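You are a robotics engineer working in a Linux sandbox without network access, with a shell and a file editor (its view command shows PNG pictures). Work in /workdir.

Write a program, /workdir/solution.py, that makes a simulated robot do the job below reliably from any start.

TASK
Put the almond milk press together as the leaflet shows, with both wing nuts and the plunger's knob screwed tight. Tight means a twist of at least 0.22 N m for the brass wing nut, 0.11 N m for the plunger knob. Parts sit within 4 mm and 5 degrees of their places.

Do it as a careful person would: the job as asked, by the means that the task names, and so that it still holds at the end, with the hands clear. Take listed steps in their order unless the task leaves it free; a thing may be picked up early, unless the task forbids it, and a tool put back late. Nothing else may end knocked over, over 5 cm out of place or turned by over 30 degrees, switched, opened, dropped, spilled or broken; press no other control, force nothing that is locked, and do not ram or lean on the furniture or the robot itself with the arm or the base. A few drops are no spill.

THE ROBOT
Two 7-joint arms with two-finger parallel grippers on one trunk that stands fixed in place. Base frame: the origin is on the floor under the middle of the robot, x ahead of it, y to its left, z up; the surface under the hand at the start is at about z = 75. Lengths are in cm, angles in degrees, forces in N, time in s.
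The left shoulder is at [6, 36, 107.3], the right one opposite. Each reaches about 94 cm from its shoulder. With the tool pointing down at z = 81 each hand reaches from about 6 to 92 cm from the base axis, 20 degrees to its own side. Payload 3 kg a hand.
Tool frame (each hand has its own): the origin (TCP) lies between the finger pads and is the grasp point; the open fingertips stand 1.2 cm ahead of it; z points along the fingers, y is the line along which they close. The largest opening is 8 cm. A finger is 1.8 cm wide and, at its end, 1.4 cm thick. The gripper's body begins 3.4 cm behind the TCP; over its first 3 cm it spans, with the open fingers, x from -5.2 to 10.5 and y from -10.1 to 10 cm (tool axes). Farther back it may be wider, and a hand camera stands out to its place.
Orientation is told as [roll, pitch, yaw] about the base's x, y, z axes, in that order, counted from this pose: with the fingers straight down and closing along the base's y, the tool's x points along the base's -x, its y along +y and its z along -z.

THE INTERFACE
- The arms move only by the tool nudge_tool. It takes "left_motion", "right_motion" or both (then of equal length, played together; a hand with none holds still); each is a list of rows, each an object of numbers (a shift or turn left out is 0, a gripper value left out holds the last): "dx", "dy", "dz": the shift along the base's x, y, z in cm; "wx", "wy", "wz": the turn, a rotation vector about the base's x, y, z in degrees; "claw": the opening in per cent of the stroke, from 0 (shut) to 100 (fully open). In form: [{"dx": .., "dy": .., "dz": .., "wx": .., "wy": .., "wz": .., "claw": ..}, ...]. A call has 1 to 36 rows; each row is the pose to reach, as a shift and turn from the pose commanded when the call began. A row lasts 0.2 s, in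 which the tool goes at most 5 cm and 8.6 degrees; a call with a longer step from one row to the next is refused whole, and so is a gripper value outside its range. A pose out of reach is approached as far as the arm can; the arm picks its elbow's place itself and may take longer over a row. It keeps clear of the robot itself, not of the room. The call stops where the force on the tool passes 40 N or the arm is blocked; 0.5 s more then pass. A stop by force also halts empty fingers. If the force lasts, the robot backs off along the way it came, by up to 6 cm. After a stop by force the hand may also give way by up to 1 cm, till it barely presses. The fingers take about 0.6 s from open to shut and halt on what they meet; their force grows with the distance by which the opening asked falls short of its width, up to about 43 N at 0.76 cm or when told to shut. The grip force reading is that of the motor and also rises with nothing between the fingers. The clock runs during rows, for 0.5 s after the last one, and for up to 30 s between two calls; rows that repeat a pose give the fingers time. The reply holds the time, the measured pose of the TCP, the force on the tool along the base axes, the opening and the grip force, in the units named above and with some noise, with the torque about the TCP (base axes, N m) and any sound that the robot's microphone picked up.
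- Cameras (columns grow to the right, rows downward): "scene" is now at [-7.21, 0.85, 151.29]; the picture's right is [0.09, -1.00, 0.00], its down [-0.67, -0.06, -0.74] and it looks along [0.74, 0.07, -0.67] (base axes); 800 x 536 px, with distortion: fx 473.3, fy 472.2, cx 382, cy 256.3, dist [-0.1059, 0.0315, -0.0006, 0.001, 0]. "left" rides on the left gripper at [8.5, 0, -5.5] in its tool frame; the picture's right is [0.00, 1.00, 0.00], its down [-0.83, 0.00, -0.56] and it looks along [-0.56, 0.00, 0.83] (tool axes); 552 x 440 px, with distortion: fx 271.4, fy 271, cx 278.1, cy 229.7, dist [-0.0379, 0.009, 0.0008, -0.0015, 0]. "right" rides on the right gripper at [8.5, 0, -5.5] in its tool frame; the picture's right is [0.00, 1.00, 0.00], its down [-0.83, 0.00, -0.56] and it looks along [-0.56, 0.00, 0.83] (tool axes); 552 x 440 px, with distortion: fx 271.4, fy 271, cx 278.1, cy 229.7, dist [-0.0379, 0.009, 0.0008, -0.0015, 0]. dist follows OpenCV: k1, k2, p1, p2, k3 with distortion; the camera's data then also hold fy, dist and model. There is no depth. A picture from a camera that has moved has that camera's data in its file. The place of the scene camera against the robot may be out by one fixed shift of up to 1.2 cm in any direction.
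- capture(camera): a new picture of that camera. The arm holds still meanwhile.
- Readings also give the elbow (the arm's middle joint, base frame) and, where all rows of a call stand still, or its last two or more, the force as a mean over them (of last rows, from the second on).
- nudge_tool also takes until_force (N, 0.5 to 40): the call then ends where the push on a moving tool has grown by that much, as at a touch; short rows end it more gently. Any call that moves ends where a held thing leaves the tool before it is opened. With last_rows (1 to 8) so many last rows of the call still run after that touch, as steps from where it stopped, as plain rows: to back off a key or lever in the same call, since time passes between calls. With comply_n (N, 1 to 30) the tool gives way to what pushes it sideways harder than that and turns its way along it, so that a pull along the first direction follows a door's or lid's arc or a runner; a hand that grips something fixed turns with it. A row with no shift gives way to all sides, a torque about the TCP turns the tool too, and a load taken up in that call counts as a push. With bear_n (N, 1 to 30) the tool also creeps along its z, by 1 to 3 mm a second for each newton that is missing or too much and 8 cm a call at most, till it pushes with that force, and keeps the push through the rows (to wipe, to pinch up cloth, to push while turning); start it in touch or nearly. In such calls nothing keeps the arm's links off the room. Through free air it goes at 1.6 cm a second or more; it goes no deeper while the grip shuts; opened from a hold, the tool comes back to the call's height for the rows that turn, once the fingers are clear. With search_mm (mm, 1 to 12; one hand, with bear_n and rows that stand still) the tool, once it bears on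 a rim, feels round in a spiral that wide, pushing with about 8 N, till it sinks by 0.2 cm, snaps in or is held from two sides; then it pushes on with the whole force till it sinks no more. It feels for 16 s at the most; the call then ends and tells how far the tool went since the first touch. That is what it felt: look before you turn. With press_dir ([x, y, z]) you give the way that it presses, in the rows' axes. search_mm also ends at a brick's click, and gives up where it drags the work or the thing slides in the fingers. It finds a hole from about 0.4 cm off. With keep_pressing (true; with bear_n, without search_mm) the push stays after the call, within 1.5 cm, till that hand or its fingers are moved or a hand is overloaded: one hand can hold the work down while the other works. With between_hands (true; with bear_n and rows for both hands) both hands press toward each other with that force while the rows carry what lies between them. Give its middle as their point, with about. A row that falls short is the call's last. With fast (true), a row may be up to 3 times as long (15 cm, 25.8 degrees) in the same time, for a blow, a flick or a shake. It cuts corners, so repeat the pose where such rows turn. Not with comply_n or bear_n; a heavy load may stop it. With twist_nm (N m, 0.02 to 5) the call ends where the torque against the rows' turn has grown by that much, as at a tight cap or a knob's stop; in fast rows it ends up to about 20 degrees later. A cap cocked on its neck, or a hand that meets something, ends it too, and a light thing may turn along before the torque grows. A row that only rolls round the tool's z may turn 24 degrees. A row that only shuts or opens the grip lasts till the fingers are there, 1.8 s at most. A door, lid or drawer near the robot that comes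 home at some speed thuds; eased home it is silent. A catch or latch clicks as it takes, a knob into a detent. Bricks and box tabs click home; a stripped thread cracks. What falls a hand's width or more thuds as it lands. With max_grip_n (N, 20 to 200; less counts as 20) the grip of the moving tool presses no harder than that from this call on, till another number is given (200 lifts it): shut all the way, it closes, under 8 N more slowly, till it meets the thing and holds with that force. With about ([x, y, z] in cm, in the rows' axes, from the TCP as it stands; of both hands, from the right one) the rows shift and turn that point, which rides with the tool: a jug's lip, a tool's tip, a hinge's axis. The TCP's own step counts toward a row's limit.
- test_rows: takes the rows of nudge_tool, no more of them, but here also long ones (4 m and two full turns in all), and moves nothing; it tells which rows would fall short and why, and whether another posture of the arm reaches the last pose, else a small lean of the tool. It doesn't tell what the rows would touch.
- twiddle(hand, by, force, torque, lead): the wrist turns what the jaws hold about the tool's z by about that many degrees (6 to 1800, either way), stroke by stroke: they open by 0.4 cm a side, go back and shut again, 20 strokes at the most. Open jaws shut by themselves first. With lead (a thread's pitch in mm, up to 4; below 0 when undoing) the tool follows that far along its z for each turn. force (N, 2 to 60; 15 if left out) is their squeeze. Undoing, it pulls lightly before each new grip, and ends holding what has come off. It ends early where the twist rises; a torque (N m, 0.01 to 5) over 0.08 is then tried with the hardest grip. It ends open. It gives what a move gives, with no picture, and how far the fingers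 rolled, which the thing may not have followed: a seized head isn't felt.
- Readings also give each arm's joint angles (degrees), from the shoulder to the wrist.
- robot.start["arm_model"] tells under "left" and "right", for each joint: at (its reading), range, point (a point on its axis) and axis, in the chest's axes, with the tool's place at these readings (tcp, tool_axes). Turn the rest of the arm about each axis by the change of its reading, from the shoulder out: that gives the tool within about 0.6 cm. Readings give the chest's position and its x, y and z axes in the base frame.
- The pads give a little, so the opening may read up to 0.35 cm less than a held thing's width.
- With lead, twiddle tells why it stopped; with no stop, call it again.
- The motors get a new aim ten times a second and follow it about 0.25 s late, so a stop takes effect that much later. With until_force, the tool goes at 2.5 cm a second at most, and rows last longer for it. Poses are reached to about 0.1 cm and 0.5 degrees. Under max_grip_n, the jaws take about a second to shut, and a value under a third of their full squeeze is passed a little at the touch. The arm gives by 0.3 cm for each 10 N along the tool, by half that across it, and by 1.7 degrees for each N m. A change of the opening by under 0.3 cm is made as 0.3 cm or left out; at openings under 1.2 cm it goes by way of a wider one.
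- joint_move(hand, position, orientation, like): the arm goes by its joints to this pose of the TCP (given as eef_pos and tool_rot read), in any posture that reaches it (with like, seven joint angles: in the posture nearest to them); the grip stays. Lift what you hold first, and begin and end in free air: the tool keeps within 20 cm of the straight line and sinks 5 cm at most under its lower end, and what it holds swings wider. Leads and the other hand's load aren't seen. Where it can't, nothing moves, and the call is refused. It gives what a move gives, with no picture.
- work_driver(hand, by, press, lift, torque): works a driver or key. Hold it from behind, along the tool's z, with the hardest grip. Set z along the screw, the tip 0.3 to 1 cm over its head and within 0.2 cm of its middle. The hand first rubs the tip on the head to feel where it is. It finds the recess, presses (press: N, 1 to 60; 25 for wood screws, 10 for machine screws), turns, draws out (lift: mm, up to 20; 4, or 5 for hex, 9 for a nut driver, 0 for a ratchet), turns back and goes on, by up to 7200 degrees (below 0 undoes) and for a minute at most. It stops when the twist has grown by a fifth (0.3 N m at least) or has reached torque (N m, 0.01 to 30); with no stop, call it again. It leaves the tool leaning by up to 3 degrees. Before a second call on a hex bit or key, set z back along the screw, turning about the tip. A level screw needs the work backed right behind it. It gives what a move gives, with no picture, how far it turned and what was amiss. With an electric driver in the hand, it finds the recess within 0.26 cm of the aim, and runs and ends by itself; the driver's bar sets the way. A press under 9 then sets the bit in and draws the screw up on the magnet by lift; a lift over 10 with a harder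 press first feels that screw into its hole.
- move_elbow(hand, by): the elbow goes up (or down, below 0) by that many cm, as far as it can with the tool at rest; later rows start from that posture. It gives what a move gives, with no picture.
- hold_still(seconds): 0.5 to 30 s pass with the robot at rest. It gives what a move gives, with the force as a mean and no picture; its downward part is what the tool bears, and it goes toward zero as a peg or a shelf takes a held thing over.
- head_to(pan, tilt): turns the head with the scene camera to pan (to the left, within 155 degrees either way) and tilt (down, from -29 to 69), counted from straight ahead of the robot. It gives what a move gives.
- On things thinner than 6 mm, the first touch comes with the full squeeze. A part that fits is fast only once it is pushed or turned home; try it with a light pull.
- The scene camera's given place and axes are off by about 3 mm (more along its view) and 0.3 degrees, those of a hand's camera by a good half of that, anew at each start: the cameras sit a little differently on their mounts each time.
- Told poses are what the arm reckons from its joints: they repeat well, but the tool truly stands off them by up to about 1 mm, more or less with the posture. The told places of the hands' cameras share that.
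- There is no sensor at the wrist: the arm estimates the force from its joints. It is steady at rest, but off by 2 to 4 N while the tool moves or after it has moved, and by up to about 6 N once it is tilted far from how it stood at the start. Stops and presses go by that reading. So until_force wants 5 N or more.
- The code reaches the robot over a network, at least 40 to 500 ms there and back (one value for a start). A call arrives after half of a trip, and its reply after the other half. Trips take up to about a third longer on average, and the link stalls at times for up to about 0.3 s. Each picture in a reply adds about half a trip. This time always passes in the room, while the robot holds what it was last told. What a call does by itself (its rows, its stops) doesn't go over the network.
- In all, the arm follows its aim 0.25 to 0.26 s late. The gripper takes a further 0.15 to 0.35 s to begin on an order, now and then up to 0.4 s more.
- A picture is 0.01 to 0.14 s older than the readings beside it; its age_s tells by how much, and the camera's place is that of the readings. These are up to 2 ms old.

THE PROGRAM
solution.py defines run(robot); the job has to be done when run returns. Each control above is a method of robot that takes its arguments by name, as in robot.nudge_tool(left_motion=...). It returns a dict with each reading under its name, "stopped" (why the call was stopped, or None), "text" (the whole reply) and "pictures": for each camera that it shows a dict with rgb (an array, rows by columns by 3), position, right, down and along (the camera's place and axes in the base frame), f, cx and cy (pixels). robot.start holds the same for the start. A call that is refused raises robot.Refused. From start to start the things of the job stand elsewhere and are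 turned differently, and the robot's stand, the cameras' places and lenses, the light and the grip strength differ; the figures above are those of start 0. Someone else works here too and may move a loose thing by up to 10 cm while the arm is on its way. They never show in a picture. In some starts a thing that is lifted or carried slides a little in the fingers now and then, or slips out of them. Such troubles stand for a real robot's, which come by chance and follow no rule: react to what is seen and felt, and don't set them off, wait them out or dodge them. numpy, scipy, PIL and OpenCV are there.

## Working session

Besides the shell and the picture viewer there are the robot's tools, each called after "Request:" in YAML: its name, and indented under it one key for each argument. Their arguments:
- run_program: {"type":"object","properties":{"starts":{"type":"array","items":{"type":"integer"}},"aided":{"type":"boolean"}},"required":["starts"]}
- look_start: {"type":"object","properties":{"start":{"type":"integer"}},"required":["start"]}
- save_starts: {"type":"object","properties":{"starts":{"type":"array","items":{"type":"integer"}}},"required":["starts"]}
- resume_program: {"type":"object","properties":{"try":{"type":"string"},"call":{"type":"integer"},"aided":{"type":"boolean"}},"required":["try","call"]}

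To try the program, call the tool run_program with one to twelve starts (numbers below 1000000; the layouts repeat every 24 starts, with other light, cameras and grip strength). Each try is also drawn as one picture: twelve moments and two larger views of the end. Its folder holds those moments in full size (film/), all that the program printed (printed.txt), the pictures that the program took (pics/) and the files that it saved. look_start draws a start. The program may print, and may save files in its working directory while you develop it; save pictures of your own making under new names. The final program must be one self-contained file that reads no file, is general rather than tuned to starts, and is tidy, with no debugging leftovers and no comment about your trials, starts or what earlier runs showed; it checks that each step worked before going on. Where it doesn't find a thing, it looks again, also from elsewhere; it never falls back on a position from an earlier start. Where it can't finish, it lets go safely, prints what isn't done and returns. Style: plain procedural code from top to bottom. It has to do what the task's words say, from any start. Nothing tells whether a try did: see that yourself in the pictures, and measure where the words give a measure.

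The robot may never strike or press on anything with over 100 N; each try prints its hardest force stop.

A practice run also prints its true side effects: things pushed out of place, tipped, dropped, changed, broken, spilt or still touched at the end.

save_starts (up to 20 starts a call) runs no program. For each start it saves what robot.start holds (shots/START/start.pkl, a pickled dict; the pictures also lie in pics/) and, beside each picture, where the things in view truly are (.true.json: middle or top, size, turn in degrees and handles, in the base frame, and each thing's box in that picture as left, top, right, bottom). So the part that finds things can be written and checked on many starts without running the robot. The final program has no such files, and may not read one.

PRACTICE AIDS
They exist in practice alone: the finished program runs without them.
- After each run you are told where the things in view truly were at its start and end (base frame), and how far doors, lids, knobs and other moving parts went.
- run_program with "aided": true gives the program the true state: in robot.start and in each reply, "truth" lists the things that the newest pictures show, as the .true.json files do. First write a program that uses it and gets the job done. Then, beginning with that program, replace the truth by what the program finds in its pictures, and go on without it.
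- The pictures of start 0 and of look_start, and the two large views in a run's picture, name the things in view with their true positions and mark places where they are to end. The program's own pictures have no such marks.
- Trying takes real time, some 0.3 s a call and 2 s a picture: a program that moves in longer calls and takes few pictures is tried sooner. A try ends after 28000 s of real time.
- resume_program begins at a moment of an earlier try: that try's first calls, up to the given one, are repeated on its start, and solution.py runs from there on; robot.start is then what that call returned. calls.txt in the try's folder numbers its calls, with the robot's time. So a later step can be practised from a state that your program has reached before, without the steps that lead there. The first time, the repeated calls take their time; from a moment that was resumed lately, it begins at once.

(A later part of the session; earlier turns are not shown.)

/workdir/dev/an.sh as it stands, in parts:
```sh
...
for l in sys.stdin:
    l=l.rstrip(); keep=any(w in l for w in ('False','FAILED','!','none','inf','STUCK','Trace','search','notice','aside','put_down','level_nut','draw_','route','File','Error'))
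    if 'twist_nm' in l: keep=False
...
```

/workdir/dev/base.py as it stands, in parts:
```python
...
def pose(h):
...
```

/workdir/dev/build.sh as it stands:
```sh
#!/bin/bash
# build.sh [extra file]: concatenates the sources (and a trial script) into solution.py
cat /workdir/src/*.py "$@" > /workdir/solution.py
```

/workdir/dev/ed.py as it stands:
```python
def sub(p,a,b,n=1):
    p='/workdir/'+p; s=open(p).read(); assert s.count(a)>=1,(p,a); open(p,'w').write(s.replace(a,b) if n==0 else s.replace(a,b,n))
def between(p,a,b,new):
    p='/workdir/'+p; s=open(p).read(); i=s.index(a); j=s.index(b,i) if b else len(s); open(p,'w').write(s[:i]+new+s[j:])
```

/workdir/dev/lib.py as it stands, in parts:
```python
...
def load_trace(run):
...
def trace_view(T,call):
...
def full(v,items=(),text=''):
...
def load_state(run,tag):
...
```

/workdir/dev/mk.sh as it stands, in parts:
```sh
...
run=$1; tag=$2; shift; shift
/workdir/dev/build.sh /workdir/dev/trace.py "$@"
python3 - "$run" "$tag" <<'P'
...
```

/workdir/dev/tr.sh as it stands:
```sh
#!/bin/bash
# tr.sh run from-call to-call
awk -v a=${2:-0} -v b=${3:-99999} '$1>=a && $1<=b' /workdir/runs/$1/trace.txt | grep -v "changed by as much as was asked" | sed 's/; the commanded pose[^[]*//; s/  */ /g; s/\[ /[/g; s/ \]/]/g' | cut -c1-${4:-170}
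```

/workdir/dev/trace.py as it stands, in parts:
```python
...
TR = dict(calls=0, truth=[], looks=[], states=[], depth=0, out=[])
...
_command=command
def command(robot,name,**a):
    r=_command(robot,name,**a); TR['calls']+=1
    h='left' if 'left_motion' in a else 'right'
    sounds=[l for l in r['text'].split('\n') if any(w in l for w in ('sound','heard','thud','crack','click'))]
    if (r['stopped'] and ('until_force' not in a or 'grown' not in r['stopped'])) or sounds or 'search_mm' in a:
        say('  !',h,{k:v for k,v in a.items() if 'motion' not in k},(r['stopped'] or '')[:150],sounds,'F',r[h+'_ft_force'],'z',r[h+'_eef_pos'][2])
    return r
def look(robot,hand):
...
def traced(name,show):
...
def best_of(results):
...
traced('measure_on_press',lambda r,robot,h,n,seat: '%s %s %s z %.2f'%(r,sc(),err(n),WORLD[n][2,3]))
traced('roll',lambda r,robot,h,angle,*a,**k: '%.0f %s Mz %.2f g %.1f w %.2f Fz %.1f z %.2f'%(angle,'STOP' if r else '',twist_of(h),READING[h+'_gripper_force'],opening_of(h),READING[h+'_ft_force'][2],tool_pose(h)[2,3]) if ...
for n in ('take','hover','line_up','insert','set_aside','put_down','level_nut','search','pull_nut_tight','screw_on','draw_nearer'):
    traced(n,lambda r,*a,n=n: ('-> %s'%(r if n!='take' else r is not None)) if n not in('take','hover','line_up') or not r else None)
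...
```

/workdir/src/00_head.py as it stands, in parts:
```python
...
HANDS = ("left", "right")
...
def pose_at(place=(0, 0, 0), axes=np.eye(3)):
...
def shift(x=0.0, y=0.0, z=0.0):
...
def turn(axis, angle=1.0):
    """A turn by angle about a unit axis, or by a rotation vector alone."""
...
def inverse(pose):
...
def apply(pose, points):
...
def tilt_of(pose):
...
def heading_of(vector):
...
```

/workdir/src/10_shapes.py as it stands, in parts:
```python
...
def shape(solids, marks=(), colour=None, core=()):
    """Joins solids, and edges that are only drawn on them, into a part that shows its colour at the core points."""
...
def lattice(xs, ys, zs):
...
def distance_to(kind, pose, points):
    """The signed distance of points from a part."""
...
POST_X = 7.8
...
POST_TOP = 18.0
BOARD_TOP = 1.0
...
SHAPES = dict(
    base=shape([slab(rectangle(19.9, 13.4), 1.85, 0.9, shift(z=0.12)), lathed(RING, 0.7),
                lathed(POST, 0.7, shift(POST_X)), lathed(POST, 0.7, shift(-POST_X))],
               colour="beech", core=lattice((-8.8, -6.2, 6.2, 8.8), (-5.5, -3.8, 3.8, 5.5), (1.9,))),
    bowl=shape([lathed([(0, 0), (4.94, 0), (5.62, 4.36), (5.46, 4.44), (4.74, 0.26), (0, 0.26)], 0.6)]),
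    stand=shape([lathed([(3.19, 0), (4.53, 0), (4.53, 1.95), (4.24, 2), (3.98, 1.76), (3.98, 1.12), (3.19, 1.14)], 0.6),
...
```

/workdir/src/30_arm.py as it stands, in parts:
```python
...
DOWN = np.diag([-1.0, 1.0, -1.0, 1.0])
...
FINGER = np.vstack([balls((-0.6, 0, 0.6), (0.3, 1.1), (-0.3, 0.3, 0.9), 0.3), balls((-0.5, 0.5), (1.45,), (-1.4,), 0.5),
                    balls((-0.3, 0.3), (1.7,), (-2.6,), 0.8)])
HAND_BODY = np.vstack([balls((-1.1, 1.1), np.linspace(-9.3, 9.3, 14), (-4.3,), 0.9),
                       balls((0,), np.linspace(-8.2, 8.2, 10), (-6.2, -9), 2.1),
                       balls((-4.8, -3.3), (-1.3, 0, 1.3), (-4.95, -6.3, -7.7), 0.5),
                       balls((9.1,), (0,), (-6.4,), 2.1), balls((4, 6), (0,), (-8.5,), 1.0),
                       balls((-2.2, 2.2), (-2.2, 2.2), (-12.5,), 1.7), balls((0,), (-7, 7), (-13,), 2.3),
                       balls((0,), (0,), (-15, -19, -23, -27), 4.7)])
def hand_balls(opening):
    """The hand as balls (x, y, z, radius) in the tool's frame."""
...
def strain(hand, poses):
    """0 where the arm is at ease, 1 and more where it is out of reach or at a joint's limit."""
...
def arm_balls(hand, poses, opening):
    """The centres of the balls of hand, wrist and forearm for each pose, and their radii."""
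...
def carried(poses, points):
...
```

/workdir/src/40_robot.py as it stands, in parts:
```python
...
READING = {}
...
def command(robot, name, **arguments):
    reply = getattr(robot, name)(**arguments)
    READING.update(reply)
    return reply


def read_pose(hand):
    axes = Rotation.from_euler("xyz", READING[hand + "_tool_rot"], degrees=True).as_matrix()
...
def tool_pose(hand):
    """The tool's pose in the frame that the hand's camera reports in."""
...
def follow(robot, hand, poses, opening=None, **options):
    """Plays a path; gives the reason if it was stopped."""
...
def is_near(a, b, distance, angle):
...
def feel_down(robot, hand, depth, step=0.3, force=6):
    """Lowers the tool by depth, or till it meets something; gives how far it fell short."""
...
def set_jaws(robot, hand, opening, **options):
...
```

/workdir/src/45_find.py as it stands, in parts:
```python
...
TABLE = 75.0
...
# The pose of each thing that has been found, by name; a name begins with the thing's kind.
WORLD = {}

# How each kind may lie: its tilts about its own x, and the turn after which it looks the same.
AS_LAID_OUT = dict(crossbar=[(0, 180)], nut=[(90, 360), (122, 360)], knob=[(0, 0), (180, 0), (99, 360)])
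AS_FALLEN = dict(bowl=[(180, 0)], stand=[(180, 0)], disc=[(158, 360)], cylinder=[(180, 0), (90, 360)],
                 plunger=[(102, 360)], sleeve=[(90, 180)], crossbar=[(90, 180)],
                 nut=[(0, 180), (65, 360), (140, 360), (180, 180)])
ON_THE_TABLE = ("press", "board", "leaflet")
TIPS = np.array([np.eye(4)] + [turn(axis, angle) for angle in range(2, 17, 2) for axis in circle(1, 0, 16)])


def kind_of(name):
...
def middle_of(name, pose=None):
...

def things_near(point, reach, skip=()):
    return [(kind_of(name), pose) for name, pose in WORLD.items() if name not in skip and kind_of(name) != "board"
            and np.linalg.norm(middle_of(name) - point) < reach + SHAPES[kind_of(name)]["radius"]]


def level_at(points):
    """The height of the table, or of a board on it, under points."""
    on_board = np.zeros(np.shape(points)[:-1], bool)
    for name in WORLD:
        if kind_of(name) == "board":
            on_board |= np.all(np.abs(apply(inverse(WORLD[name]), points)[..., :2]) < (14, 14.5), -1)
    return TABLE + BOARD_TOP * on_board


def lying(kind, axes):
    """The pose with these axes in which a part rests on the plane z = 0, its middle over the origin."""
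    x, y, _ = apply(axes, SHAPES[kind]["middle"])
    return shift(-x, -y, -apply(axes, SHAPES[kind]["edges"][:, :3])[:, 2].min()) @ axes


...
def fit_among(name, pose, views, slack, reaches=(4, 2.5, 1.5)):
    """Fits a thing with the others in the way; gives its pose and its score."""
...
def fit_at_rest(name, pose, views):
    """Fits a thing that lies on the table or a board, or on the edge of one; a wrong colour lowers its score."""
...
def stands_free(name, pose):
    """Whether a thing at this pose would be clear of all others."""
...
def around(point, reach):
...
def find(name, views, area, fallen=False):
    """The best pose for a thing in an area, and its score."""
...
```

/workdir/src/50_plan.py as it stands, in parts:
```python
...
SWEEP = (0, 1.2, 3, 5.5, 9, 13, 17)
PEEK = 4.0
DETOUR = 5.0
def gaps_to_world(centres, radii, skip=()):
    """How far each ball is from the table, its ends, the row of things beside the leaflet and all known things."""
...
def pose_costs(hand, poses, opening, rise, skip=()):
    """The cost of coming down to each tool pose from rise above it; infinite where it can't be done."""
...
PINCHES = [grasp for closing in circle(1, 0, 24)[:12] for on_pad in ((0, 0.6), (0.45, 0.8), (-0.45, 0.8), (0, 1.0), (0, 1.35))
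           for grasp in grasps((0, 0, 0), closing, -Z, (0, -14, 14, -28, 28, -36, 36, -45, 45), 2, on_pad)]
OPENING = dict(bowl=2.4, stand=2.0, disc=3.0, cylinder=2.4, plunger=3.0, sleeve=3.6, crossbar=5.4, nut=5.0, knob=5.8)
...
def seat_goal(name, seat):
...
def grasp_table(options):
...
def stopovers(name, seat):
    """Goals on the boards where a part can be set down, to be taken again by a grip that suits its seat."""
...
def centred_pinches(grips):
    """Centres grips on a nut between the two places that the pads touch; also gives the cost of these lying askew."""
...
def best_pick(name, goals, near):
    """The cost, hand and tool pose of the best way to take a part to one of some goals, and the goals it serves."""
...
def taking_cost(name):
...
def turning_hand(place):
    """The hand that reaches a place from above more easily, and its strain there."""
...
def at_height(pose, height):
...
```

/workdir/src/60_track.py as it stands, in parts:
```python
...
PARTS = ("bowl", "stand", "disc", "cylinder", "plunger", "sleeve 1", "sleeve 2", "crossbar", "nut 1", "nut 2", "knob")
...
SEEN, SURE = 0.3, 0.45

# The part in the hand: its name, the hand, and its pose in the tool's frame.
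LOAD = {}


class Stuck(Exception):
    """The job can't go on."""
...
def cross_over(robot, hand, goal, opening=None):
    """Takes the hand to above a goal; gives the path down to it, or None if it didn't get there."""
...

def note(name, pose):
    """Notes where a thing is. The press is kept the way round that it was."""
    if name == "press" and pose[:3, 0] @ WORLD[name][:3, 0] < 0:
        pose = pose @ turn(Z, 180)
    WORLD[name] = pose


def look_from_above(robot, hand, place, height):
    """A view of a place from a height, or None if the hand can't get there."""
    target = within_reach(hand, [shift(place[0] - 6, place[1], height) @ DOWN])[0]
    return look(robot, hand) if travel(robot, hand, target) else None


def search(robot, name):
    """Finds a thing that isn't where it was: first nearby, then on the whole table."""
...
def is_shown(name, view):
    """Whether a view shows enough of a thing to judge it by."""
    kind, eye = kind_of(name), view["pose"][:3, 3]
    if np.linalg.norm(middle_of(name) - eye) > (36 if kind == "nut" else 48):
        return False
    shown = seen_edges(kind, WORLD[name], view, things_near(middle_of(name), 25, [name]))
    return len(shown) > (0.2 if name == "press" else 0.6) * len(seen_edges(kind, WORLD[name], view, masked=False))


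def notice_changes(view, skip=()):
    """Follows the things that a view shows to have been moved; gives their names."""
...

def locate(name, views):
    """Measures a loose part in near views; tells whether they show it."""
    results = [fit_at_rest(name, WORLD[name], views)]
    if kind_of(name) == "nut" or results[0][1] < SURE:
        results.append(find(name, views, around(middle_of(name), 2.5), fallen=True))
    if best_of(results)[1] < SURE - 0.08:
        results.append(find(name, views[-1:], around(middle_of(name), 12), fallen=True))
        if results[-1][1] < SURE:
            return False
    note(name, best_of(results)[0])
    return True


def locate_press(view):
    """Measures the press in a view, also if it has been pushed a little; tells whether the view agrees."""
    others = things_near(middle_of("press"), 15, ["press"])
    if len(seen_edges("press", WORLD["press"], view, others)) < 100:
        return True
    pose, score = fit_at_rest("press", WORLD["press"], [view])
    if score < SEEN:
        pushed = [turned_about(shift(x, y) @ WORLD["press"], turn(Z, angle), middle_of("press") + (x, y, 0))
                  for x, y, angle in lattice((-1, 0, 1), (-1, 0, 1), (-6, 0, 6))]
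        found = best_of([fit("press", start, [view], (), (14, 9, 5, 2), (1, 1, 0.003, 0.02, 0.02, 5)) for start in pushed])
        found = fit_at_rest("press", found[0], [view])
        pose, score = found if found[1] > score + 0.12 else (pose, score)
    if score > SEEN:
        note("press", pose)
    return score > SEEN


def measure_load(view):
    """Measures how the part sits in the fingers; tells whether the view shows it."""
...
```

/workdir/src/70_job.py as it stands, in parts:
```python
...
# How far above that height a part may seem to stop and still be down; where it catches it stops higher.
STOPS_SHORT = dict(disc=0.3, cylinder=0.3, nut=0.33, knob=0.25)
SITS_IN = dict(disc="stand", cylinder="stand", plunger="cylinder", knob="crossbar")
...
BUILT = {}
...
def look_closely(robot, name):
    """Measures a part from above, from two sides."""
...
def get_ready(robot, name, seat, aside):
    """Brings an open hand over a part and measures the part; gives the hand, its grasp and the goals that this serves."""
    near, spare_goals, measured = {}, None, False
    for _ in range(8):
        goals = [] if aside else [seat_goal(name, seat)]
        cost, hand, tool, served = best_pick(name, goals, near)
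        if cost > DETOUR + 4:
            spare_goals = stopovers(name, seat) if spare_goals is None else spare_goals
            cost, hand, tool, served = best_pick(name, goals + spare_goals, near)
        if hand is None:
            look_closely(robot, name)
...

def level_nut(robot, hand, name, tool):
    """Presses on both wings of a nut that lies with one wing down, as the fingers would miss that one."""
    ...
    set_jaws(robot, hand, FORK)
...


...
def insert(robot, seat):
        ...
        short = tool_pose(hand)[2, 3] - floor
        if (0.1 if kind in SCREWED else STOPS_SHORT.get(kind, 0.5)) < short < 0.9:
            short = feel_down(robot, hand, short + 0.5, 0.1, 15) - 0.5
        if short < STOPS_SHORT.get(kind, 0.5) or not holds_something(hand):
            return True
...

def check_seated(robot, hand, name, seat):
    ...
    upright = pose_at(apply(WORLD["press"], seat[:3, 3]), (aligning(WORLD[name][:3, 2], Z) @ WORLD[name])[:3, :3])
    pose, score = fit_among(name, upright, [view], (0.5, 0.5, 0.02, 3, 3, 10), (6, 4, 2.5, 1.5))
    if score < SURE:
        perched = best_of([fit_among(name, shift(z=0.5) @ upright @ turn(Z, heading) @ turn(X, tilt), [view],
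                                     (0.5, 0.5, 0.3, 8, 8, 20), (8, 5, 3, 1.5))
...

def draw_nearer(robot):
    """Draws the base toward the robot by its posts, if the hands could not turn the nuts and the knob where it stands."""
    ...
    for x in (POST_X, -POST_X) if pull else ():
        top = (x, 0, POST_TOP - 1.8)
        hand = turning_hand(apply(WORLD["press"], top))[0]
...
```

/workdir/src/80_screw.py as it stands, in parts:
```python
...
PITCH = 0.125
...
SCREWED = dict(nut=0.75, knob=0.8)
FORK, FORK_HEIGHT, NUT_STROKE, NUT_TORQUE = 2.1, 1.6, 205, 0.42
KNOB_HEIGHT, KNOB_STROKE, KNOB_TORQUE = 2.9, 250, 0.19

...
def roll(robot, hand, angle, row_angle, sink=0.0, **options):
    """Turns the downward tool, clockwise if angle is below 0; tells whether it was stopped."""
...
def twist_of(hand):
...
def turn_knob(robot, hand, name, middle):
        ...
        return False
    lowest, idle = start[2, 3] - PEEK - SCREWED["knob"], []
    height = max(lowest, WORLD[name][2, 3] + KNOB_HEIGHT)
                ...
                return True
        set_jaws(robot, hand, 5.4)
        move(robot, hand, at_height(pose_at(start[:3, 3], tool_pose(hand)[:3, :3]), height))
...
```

```bash
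cd /workdir/dev; cat > t14.py <<'E'
from lib import *
name='nut 1'
T=load_state('022_start0','bowl'); pose=WORLD[name]; hand='left'; print(WORLD['press'][:3,3],heading_of(WORLD['press'][:3,0]))
grips,extra=grasp_table(PINCHES)
grips,risks=centred_pinches(inverse(pose) @ pose_at(middle_of(name)) @ turn(Z, heading_of(pose[:3, 0])) @ grips)
tools=pose@grips; st=np.maximum(strain(hand,tools),strain(hand,shift(z=4)@tools)); ok=np.flatnonzero(st<1); nf=2*len(FINGER)
for i in ok:
    if round(heading_of(tools[i][:3,1])) in (-112,68,-97,83) and extra[i]<9 and i//18%5 in (1,2,):
        cs=[arm_balls(hand,shift(z=h)@tools[i][None],5.0) for h in SWEEP]
        g=np.array([gaps_to_world(*c)[0] for c in cs]); j=np.unravel_index(g[:,nf:].argmin(),g[:,nf:].shape); c=cs[j[0]][0][0,nf+j[1]]
        who=min(WORLD,key=lambda n:distance_to(kind_of(n),WORLD[n],c[None])[0])
        print(round(g[:,nf:].min(),2),round(g[:,:nf].min(),2),round(risks[i],1),round(st[i],2),round(heading_of(tools[i][:3,1])),round(180-tilt_of(tools[i])),SWEEP[j[0]],HAND_BODY[j[1]].tolist() if j[1]<len(HAND_BODY) else 'arm',c.round(1),who)
E
python3 t14.py
```

```text
[75.093  4.917 74.999] 89.98828180200704
-1.7 -0.22 2.5 0.85 -112 28 0 [0.0, 7.0, -13.0, 2.3] [76.1 -2.9 87.7] press
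-1.98 -0.52 2.5 0.67 -112 36 0 [0.0, 7.0, -13.0, 2.3] [74.6 -2.3 86.6] press
-1.5 -0.7 2.5 0.92 -112 45 0 [0.0, 8.2, -9.0, 2.1] [75.3 -3.9 82.3] press
-1.05 0.26 2.5 0.96 68 28 0 [9.1, 0.0, -6.4, 2.1] [74.6  4.4 78. ] press
-2.61 0.12 2.5 0.77 68 36 0 [9.1, 0.0, -6.4, 2.1] [74.4  4.5 76.5] press
-2.88 -0.2 2.5 0.87 68 45 1.2 [9.1, 0.0, -6.4, 2.1] [74.4  4.6 75.9] press
-0.94 0.26 2.5 0.96 -112 28 0 [0.0, 7.0, -13.0, 2.3] [76.6 -3.9 88.1] press
-2.34 0.12 2.5 0.77 -112 36 0 [0.0, 7.0, -13.0, 2.3] [75.  -3.3 87.2] press
-1.26 -0.2 2.5 0.87 -112 45 0 [0.0, 6.377777777777776, -9.0, 2.1] [76.3 -3.1 83. ] press
-1.7 -0.22 2.5 0.85 68 28 0 [0.0, -7.0, -13.0, 2.3] [76.1 -2.9 87.7] press
-2.92 -0.52 2.5 0.67 68 36 0 [9.1, 0.0, -6.4, 2.1] [74.   5.5 75.9] press
-3.04 -0.7 2.5 0.92 68 45 0 [9.1, 0.0, -6.4, 2.1] [74.1  5.4 74.1] press
-0.01 -0.16 2.8 0.91 -97 28 0 [0.0, 0.0, -19.0, 4.7] [75.4  2.2 93. ] press
-0.61 -0.28 2.8 0.72 -97 36 5.5 [0.0, 7.0, -13.0, 2.3] [75.8 -4.9 92.1] press
-1.39 -0.39 2.8 0.69 -97 45 0 [-4.8, -1.3, -4.95, 0.5] [77.5  3.3 76.1] press
-2.61 0.25 2.2 0.81 83 36 0 [9.1, 0.0, -6.4, 2.1] [73.9  2.2 76.5] press
-2.88 0.25 2.5 0.68 83 45 1.2 [9.1, 0.0, -6.4, 2.1] [73.9  2.2 75.9] press
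-0.17 0.25 2.2 0.81 -97 36 0 [-4.8, 1.3, -4.95, 0.5] [78.   0.4 77.8] press
-0.76 0.25 2.5 0.68 -97 45 0 [-4.8, -1.3, -4.95, 0.5] [78.1  3.1 76.7] press
-1.47 -0.16 2.8 0.91 83 28 0 [9.1, 0.0, -6.4, 2.1] [73.3  2.4 77.6] press
-2.92 -0.28 2.8 0.72 83 36 0 [9.1, 0.0, -6.4, 2.1] [73.2  2.5 75.9] press
-3.04 -0.39 2.8 0.69 83 45 0 [9.1, 0.0, -6.4, 2.1] [73.3  2.5 74.1] press
```

```bash
cd /workdir/dev; cat > t14.py <<'E'
from lib import *
name='nut 1'
T=load_state('022_start0','bowl'); P=WORLD['press']; t0=time.time()
for yaw in (-25,-12,0,12,25):
    out=[]
    for dx,dy in ((0,0),(0,3),(0,-3),(-2,2),(-2,-2),(-2,0),(-4,0),(-3,3),(-3,-3)):
        WORLD['press']=shift(dx,dy)@P@turn(Z,yaw)
        st=max(turning_hand(place)[1] for place in apply(WORLD['press'], [(POST_X, 0, 23), (-POST_X, 0, 23), (0, 0, 27)]))
        out.append('%4.1f/%.2f%s'%(taking_cost(name),st,' ' if stands_free('press',WORLD['press']) else '*'))
    print(yaw,*out)
print(time.time()-t0)
E
python3 t14.py; ./tr.sh 022_start18 12 40 150
```

```text
-25  7.7/0.60   inf/0.41   8.4/0.80   inf/0.18   8.0/0.45   8.4/0.31   7.9/0.03   inf/0.00   8.1/0.38 
-12  8.3/0.60   inf/0.56   8.1/0.80   8.0/0.25   8.2/0.45   7.5/0.31   7.9/0.03   7.9/0.14   inf/0.38 
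0  inf/0.61   inf/0.80   7.2/0.80   7.5/0.47   inf/0.45   8.2/0.32   inf/0.04   7.8/0.38   inf/0.38 
12  inf/0.85   inf/1.02   inf/0.80   inf/0.71   inf/0.45   inf/0.57   inf/0.28   inf/0.60   inf/0.38 
25  inf/1.13   inf/1.22   inf/0.94   inf/0.99   inf/0.71   inf/0.84   inf/0.56   inf/0.79   inf/0.50 
6.455410718917847
 12 11.6 find press s0.74 [78.7 1.7 84.1] t0
 12 11.6 find leaflet s0.58 [107.3 -0.7 88.7] t0
 12 11.6 find board 1 s0.69 [78.8 29.6 75.4] t0
 12 11.6 find board 2 s0.60 [79.8 -30. 75.4] t0
 12 11.6 find sleeve 1 s0.85 [79.2 -30.5 82.4] t0
 12 11.6 find sleeve 2 s0.85 [81.8 33.1 82.4] t0
 12 11.6 find crossbar s0.77 [78.8 40.6 76.8] t1
 12 11.6 find bowl s0.68 [85.6 22.8 78.2] t1
 12 11.6 find cylinder s0.60 [88.4 -18.9 79.6] t1
 12 11.6 find plunger s0.68 [87.8 -42.5 84.4] t0
 12 11.6 find stand s0.78 [67.7 18.2 77.] t0
 12 11.6 find disc s0.66 [75.9 -15.9 76.8] t3
 12 11.6 find knob s0.51 [61.4 -27.2 77.1] t99
 12 11.6 find nut 1 s0.56 [77.4 46.2 75.8] t94
 12 11.6 find nut 2 s0.52 [64. -8.5 75.7] t92
 17 52.7 locate_press True s0.72 press@[78.7 1.7 84.1] t0 e[0.01 0.08 0.06] T0 yaw 89.8
 26 66.6 find press s0.77 [76.1 2. 84.1] t0
 31 80.2 locate_press True s0.77 press@[76.1 2. 84.1] t0 e[-0.01 0.11 0.06] T0 yaw 99.9
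 40 93.6 find press s0.79 [74.7 1.6 84.1] t0
 40 93.6 draw_nearer -> None
 40 93.6 ===== bowl
 40 93.6 best_pick bowl cost 0.7 left [80.7 20.3 80.1] slant 9 span 66 swing 8 bend 42 roll -44 goals 1
```

```bash
cd /workdir/dev; cat > t14.py <<'E'
from lib import *
name='nut 1'
for tag in ('bowl','nut 1'):
  T=load_state('022_start0',tag); top=middle_of(name)+0.9*Z; nf=2*len(FINGER)
  A=[(h,l,r) for h in range(-60,61,6) for l in (20,25,30,36,44,52) for r in range(0,360,12)]
  tools=np.array([pose_at(top)@turn(Z,h)@turn(Y,-l)@DOWN@turn(Z,r)@shift(z=-1.2) for h,l,r in A])
  low=(carried(tools,hand_balls(0)[:nf,:3])[...,2]-hand_balls(0)[:nf,3]).min(1); tools[:,2,3]+=top[2]-low
  for hand in HANDS:
    c=pose_costs(hand,tools,0,PEEK,[name]); o=np.argsort(c)[:4]
    print(tag,hand,np.isfinite(c).sum(),[(A[i],c[i].round(1),min(gaps_to_world(*arm_balls(hand,shift(z=h)@tools[i][None],0),[name])[0][nf:].min() for h in SWEEP).round(1)) for i in o if np.isfinite(c[i])])
E
python3 t14.py | sed 's/np.float64//g'
```

```text
bowl left 111 [((-18, 25, 156), (2.6), (1.7)), ((-24, 25, 144), (2.8), (1.5)), ((-24, 25, 156), (2.8), (1.5)), ((-18, 25, 144), (2.8), (1.4))]
bowl right 5 [((54, 36, 240), (4.1), (0.6)), ((54, 36, 228), (4.1), (0.6)), ((54, 36, 252), (4.2), (0.6)), ((54, 36, 264), (4.5), (0.4))]
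nut 1 left 0 []
nut 1 right 0 []
```

```bash
cd /workdir/dev; python3 - <<'E'
from ed import *
# base placing
between('src/70_job.py','def draw_nearer(robot):','        top = (x, 0, POST_TOP - 1.8)','''def cost_of_site(press):
    """The cost of building with the base at a pose: for turning the nuts and the knob, and for taking the parts near it."""
    before, others = WORLD["press"], [name for name in WORLD if name != "press"]
    points = np.vstack([apply(WORLD[name], SHAPES[kind_of(name)]["edges"][::3, :3]) for name in others])
    if distance_to("press", press, points).min() < min(distance_to("press", before, points).min(), 1.2):
        return np.inf
    WORLD["press"] = press
    taking = sum(min(taking_cost(name), 15) for name in PARTS if np.linalg.norm(middle_of(name)[:2] - before[:2, 3]) < 20)
    WORLD["press"] = before
    turning = max(turning_hand(place)[1] for place in apply(press, [(POST_X, 0, 23), (-POST_X, 0, 23), (0, 0, 27)]))
    return taking + 30 * max(turning - 0.7, 0)


def make_room(robot):
    """Slides the base a little by its posts, if the hands could not do their work where it stands."""
    ways = [way for way in lattice((0, -2, -3, -4), (0, -1.5, 1.5, -3, 3), (0,)) if np.linalg.norm(way) < 4.3]
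    way = min(ways, key=lambda way: cost_of_site(shift(*way) @ WORLD["press"]) + 0.2 * np.linalg.norm(way) + 4 * way.any())
    wanted = shift(*way) @ WORLD["press"]
    for x in (POST_X, -POST_X) if way.any() else ():
''')
sub('src/90_run.py','draw_nearer(robot)','make_room(robot)')
sub('dev/trace.py',"'draw_nearer'","'make_room'")
# occluders
between('src/45_find.py','def things_near','def level_at','''def things_near(point, reach, skip=()):
    """The kinds and poses of the things round a point, and of what is in the hand."""
    return [(kind_of(name), pose) for name, pose in WORLD.items() if name not in skip and kind_of(name) != "board"
            and (name == LOAD.get("name") or np.linalg.norm(middle_of(name) - point) < reach + SHAPES[kind_of(name)]["radius"])]


''')
between('src/45_find.py','def level_at','def lying','''def level_at(points):
    """The height of the table under points, or of a board or the base on it."""
    level = np.full(np.shape(points)[:-1], TABLE)
    for name in WORLD:
        if kind_of(name) in PLATFORMS:
            *reach, height = PLATFORMS[kind_of(name)]
            level[np.all(np.abs(apply(inverse(WORLD[name]), points)[..., :2]) < reach, -1)] = TABLE + height
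    return level


''')
sub('src/45_find.py','''ON_THE_TABLE = ("press", "board", "leaflet")
''','''ON_THE_TABLE = ("press", "board", "leaflet")
PLATFORMS = dict(board=(14, 14.5, BOARD_TOP), press=(9.95, 6.7, 2.0))
''')
sub('src/45_find.py','''WORLD = {}
''','''WORLD = {}

# The part in the hand: its name, the hand, and its pose in the tool's frame.
LOAD = {}
''')
sub('src/60_track.py','''
# The part in the hand: its name, the hand, and its pose in the tool's frame.
LOAD = {}
''','')
sub('src/60_track.py','things_near(middle_of(name), 25, [name])','things_near(middle_of(name), 48, [name])')
between('src/60_track.py','def locate(name','def locate_press','''def locate(name, views):
    """Measures a loose part in near views; tells whether they show it."""
    best = fit_at_rest(name, WORLD[name], views)
    for fallen in (False, True):
        if best[1] < SURE or kind_of(name) == "nut":
            found = find(name, views, around(middle_of(name), 2.5), fallen)
            best = found if found[1] > best[1] + 0.05 * fallen else best
    if best[1] < SURE:
        found = find(name, views[-1:], around(middle_of(name), 12), fallen=True)
        best = found if found[1] > max(SURE, best[1] + 0.1) else best
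    if best[1] > SURE - 0.08:
        note(name, best[0])
    return best[1] > SURE - 0.08


''')
# seated check
between('src/70_job.py','    pose, score = fit_among(name, upright','        perched =','''    pose, score = best_of([fit_among(name, start, [view], (0.5, 0.5, 0.02, 3, 3, 10), (6, 4, 2.5, 1.5))
                           for start in (upright, at_height(pose_at(WORLD[name][:3, 3], upright[:3, :3]), upright[2, 3]))])
    if score < (SEEN if kind_of(name) == "disc" else SURE):
''')
# insert
between('src/70_job.py','        if (0.1 if kind in SCREWED','        if short < STOPS','''        if short > (0.1 if kind in SCREWED else STOPS_SHORT.get(kind, 0.5)):
            short = feel_down(robot, hand, short + 0.5, *(0.1, 15) if short < 0.9 else (0.3, 10)) - 0.5
''')
sub('src/70_job.py','STOPS_SHORT = dict(disc=0.3, cylinder=0.3,','STOPS_SHORT = dict(disc=0.3, cylinder=0.3, sleeve=6.0,')
# lost load
sub('src/40_robot.py','''    READING.update(reply)
    return reply
''','''    READING.update(reply)
    if "left the tool" in (reply["stopped"] or ""):
        READING.update(robot.hold_still(seconds=1.5))
    return reply
''')
sub('dev/trace.py',"r=_command(robot,name,**a); TR['calls']+=1","r=_command(robot,name,**a); TR['calls']+=1+('left the tool' in (r['stopped'] or ''))")
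# hysteresis
between('src/70_job.py','    near, spare_goals, measured = {}, None, False','def level_nut','''    near, spare_goals, measured, plan = {}, None, False, None
    for _ in range(8):
        goals = [] if aside else [seat_goal(name, seat)]
        cost, hand, tool, served = best_pick(name, goals, near)
        if cost > DETOUR + 4:
            spare_goals = stopovers(name, seat) if spare_goals is None else spare_goals
            cost, hand, tool, served = best_pick(name, goals + spare_goals, near)
        if measured and hand in near and is_near(tool_pose(hand), shift(z=PEEK) @ tool, 2, 15):
            return hand, tool, served
        if measured and is_near(plan["part"], WORLD[name], 0.3, 6):
            return plan["hand"], shift(*(middle_of(name) - middle_of(name, plan["part"]))) @ plan["tool"], plan["served"]
        measured = False
        if hand is None:
            look_closely(robot, name)
            continue
        near, plan = {hand: shift(z=PEEK) @ tool}, dict(hand=hand, tool=tool, served=served, part=WORLD[name])
        down = cross_over(robot, hand, near[hand], OPENING[kind_of(name)])
        if down is None:
            continue
        views = [look(robot, hand)]
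        if notice_changes(views[0]):
            spare_goals = None
            continue
        if len(down) > 1:
            if follow(robot, hand, down):
                continue
            views.append(look(robot, hand))
        measured = locate(name, views if kind_of(name) in SCREWED else views[-1:])
        if not measured:
            search(robot, name)
    raise Stuck(f"found no way to take the {name}")


''')
# knob
between('src/80_screw.py','    lowest, idle = start','        set_jaws(robot, hand, 5.4)','''    lowest, idle, held = start[2, 3] - PEEK - SCREWED["knob"], [], 0
    height = max(lowest, WORLD[name][2, 3] + KNOB_HEIGHT)
    for _ in range(20):
        if set_jaws(robot, hand, 0) < 3.4:
            return False
        height = max(lowest, height - PITCH * KNOB_STROKE / 360)
        if height > lowest + 0.05:
            roll(robot, hand, -KNOB_STROKE, 12, bear_n=16)
            idle.append(twist_of(hand))
        else:
            twists, steps = [], [(KNOB_STROKE - 28 - 130 * held, 12)] + [(4, 4)] * 7
            for number, (angle, row_angle) in enumerate(steps, 1):
                roll(robot, hand, -angle, row_angle, bear_n=25, keep_pressing=number < len(steps))
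                twists.append(twist_of(hand))
            held = held + 1 if np.mean(twists) - np.sum(idle[:7]) / (len(idle[:7]) + 4) > KNOB_TORQUE else 0
            if held == 2:
                return True
''')
sub('src/80_screw.py','KNOB_TORQUE = 2.9, 250, 0.19','KNOB_TORQUE = 2.9, 250, 0.17')
sub('dev/trace.py',"traced('roll',","traced('set_jaws',lambda r,robot,h,o: '%.1f w %.2f z %.2f Fz %.1f'%(o,r,tool_pose(h)[2,3],READING[h+'_ft_force'][2]) if tool_pose(h)[2,3]>95 and 'knob' not in BUILT else None)\ntraced('roll',")
sub('dev/an.sh',"'draw_',","")
E
cat > t14.py <<'E'
from lib import *
for s in (0,2,3,4,7,8,11,14,16,17,18,21):
    WORLD.clear(); WORLD.update(pickle.load(open('/tmp/world_%s.pkl'%s,'rb'))); SHAPES['press']=SHAPES['base']; t0=time.time()
    ways = [way for way in lattice((0, -2, -3, -4), (0, -1.5, 1.5, -3, 3), (0,)) if np.linalg.norm(way) < 4.3]
    c=[cost_of_site(shift(*way) @ WORLD["press"]) + 0.2 * np.linalg.norm(way) + 4 * way.any() for way in ways]
    print(s,ways[np.argmin(c)],round(c[0],1),round(min(c),1),round(min(c[1:]),1),round(time.time()-t0,1))
T=load_trace('022_start18'); v=trace_view(T,121); print(locate('cylinder',[v]),middle_of('cylinder'),tilt_of(WORLD['cylinder']))
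v=trace_view(T,55); measure_load.__globals__['READING']['left_grip_width']=1; measure_load(v); print(notice_changes(v,['bowl']))
E
python3 t14.py
```

```text
0 [-2.   1.5  0. ] 15.0 12.1 12.1 2.5
2 [0. 0. 0.] 0.0 0.0 4.3 4.7
3 [0. 0. 0.] 3.5 3.5 6.9 3.6
4 [0. 0. 0.] 0.0 0.0 4.3 0.4
7 [0. 0. 0.] 0.0 0.0 4.3 5.0
8 [0. 0. 0.] 0.0 0.0 4.3 0.5
11 [0. 0. 0.] 0.1 0.1 4.4 30.6
14 [0. 0. 0.] 0.0 0.0 4.3 19.5
16 [0. 0. 0.] 0.0 0.0 4.3 15.4
17 [0. 0. 0.] 0.0 0.0 4.3 1.8
18 [-4.  0.  0.] 18.8 6.8 6.8 12.0
21 [0. 0. 0.] 3.3 3.3 7.6 11.3
True [ 88.265 -18.873  79.634] 0.34575585991689856
[]
```

```bash
cd /workdir/dev; python3 - <<'E'
from ed import *
between('src/60_track.py','def note(name','def look_from_above','''def note(name, pose):
    """Notes where a thing is. As all look the same after half a turn, it is kept the way round that it was."""
    WORLD[name] = pose @ turn(Z, 180 * (pose[:3, 0] @ WORLD[name][:3, 0] < 0))


''')
sub('src/70_job.py','''    ways = [way for way in lattice((0, -2''','''    if cost_of_site(WORLD["press"]) < 4:
        return
    ways = [way for way in lattice((0, -2''')
E
cd ..
dev/build.sh dev/trace.py; python3 -m pyflakes solution.py 2>/dev/null | head
```

```text
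(no output)
```

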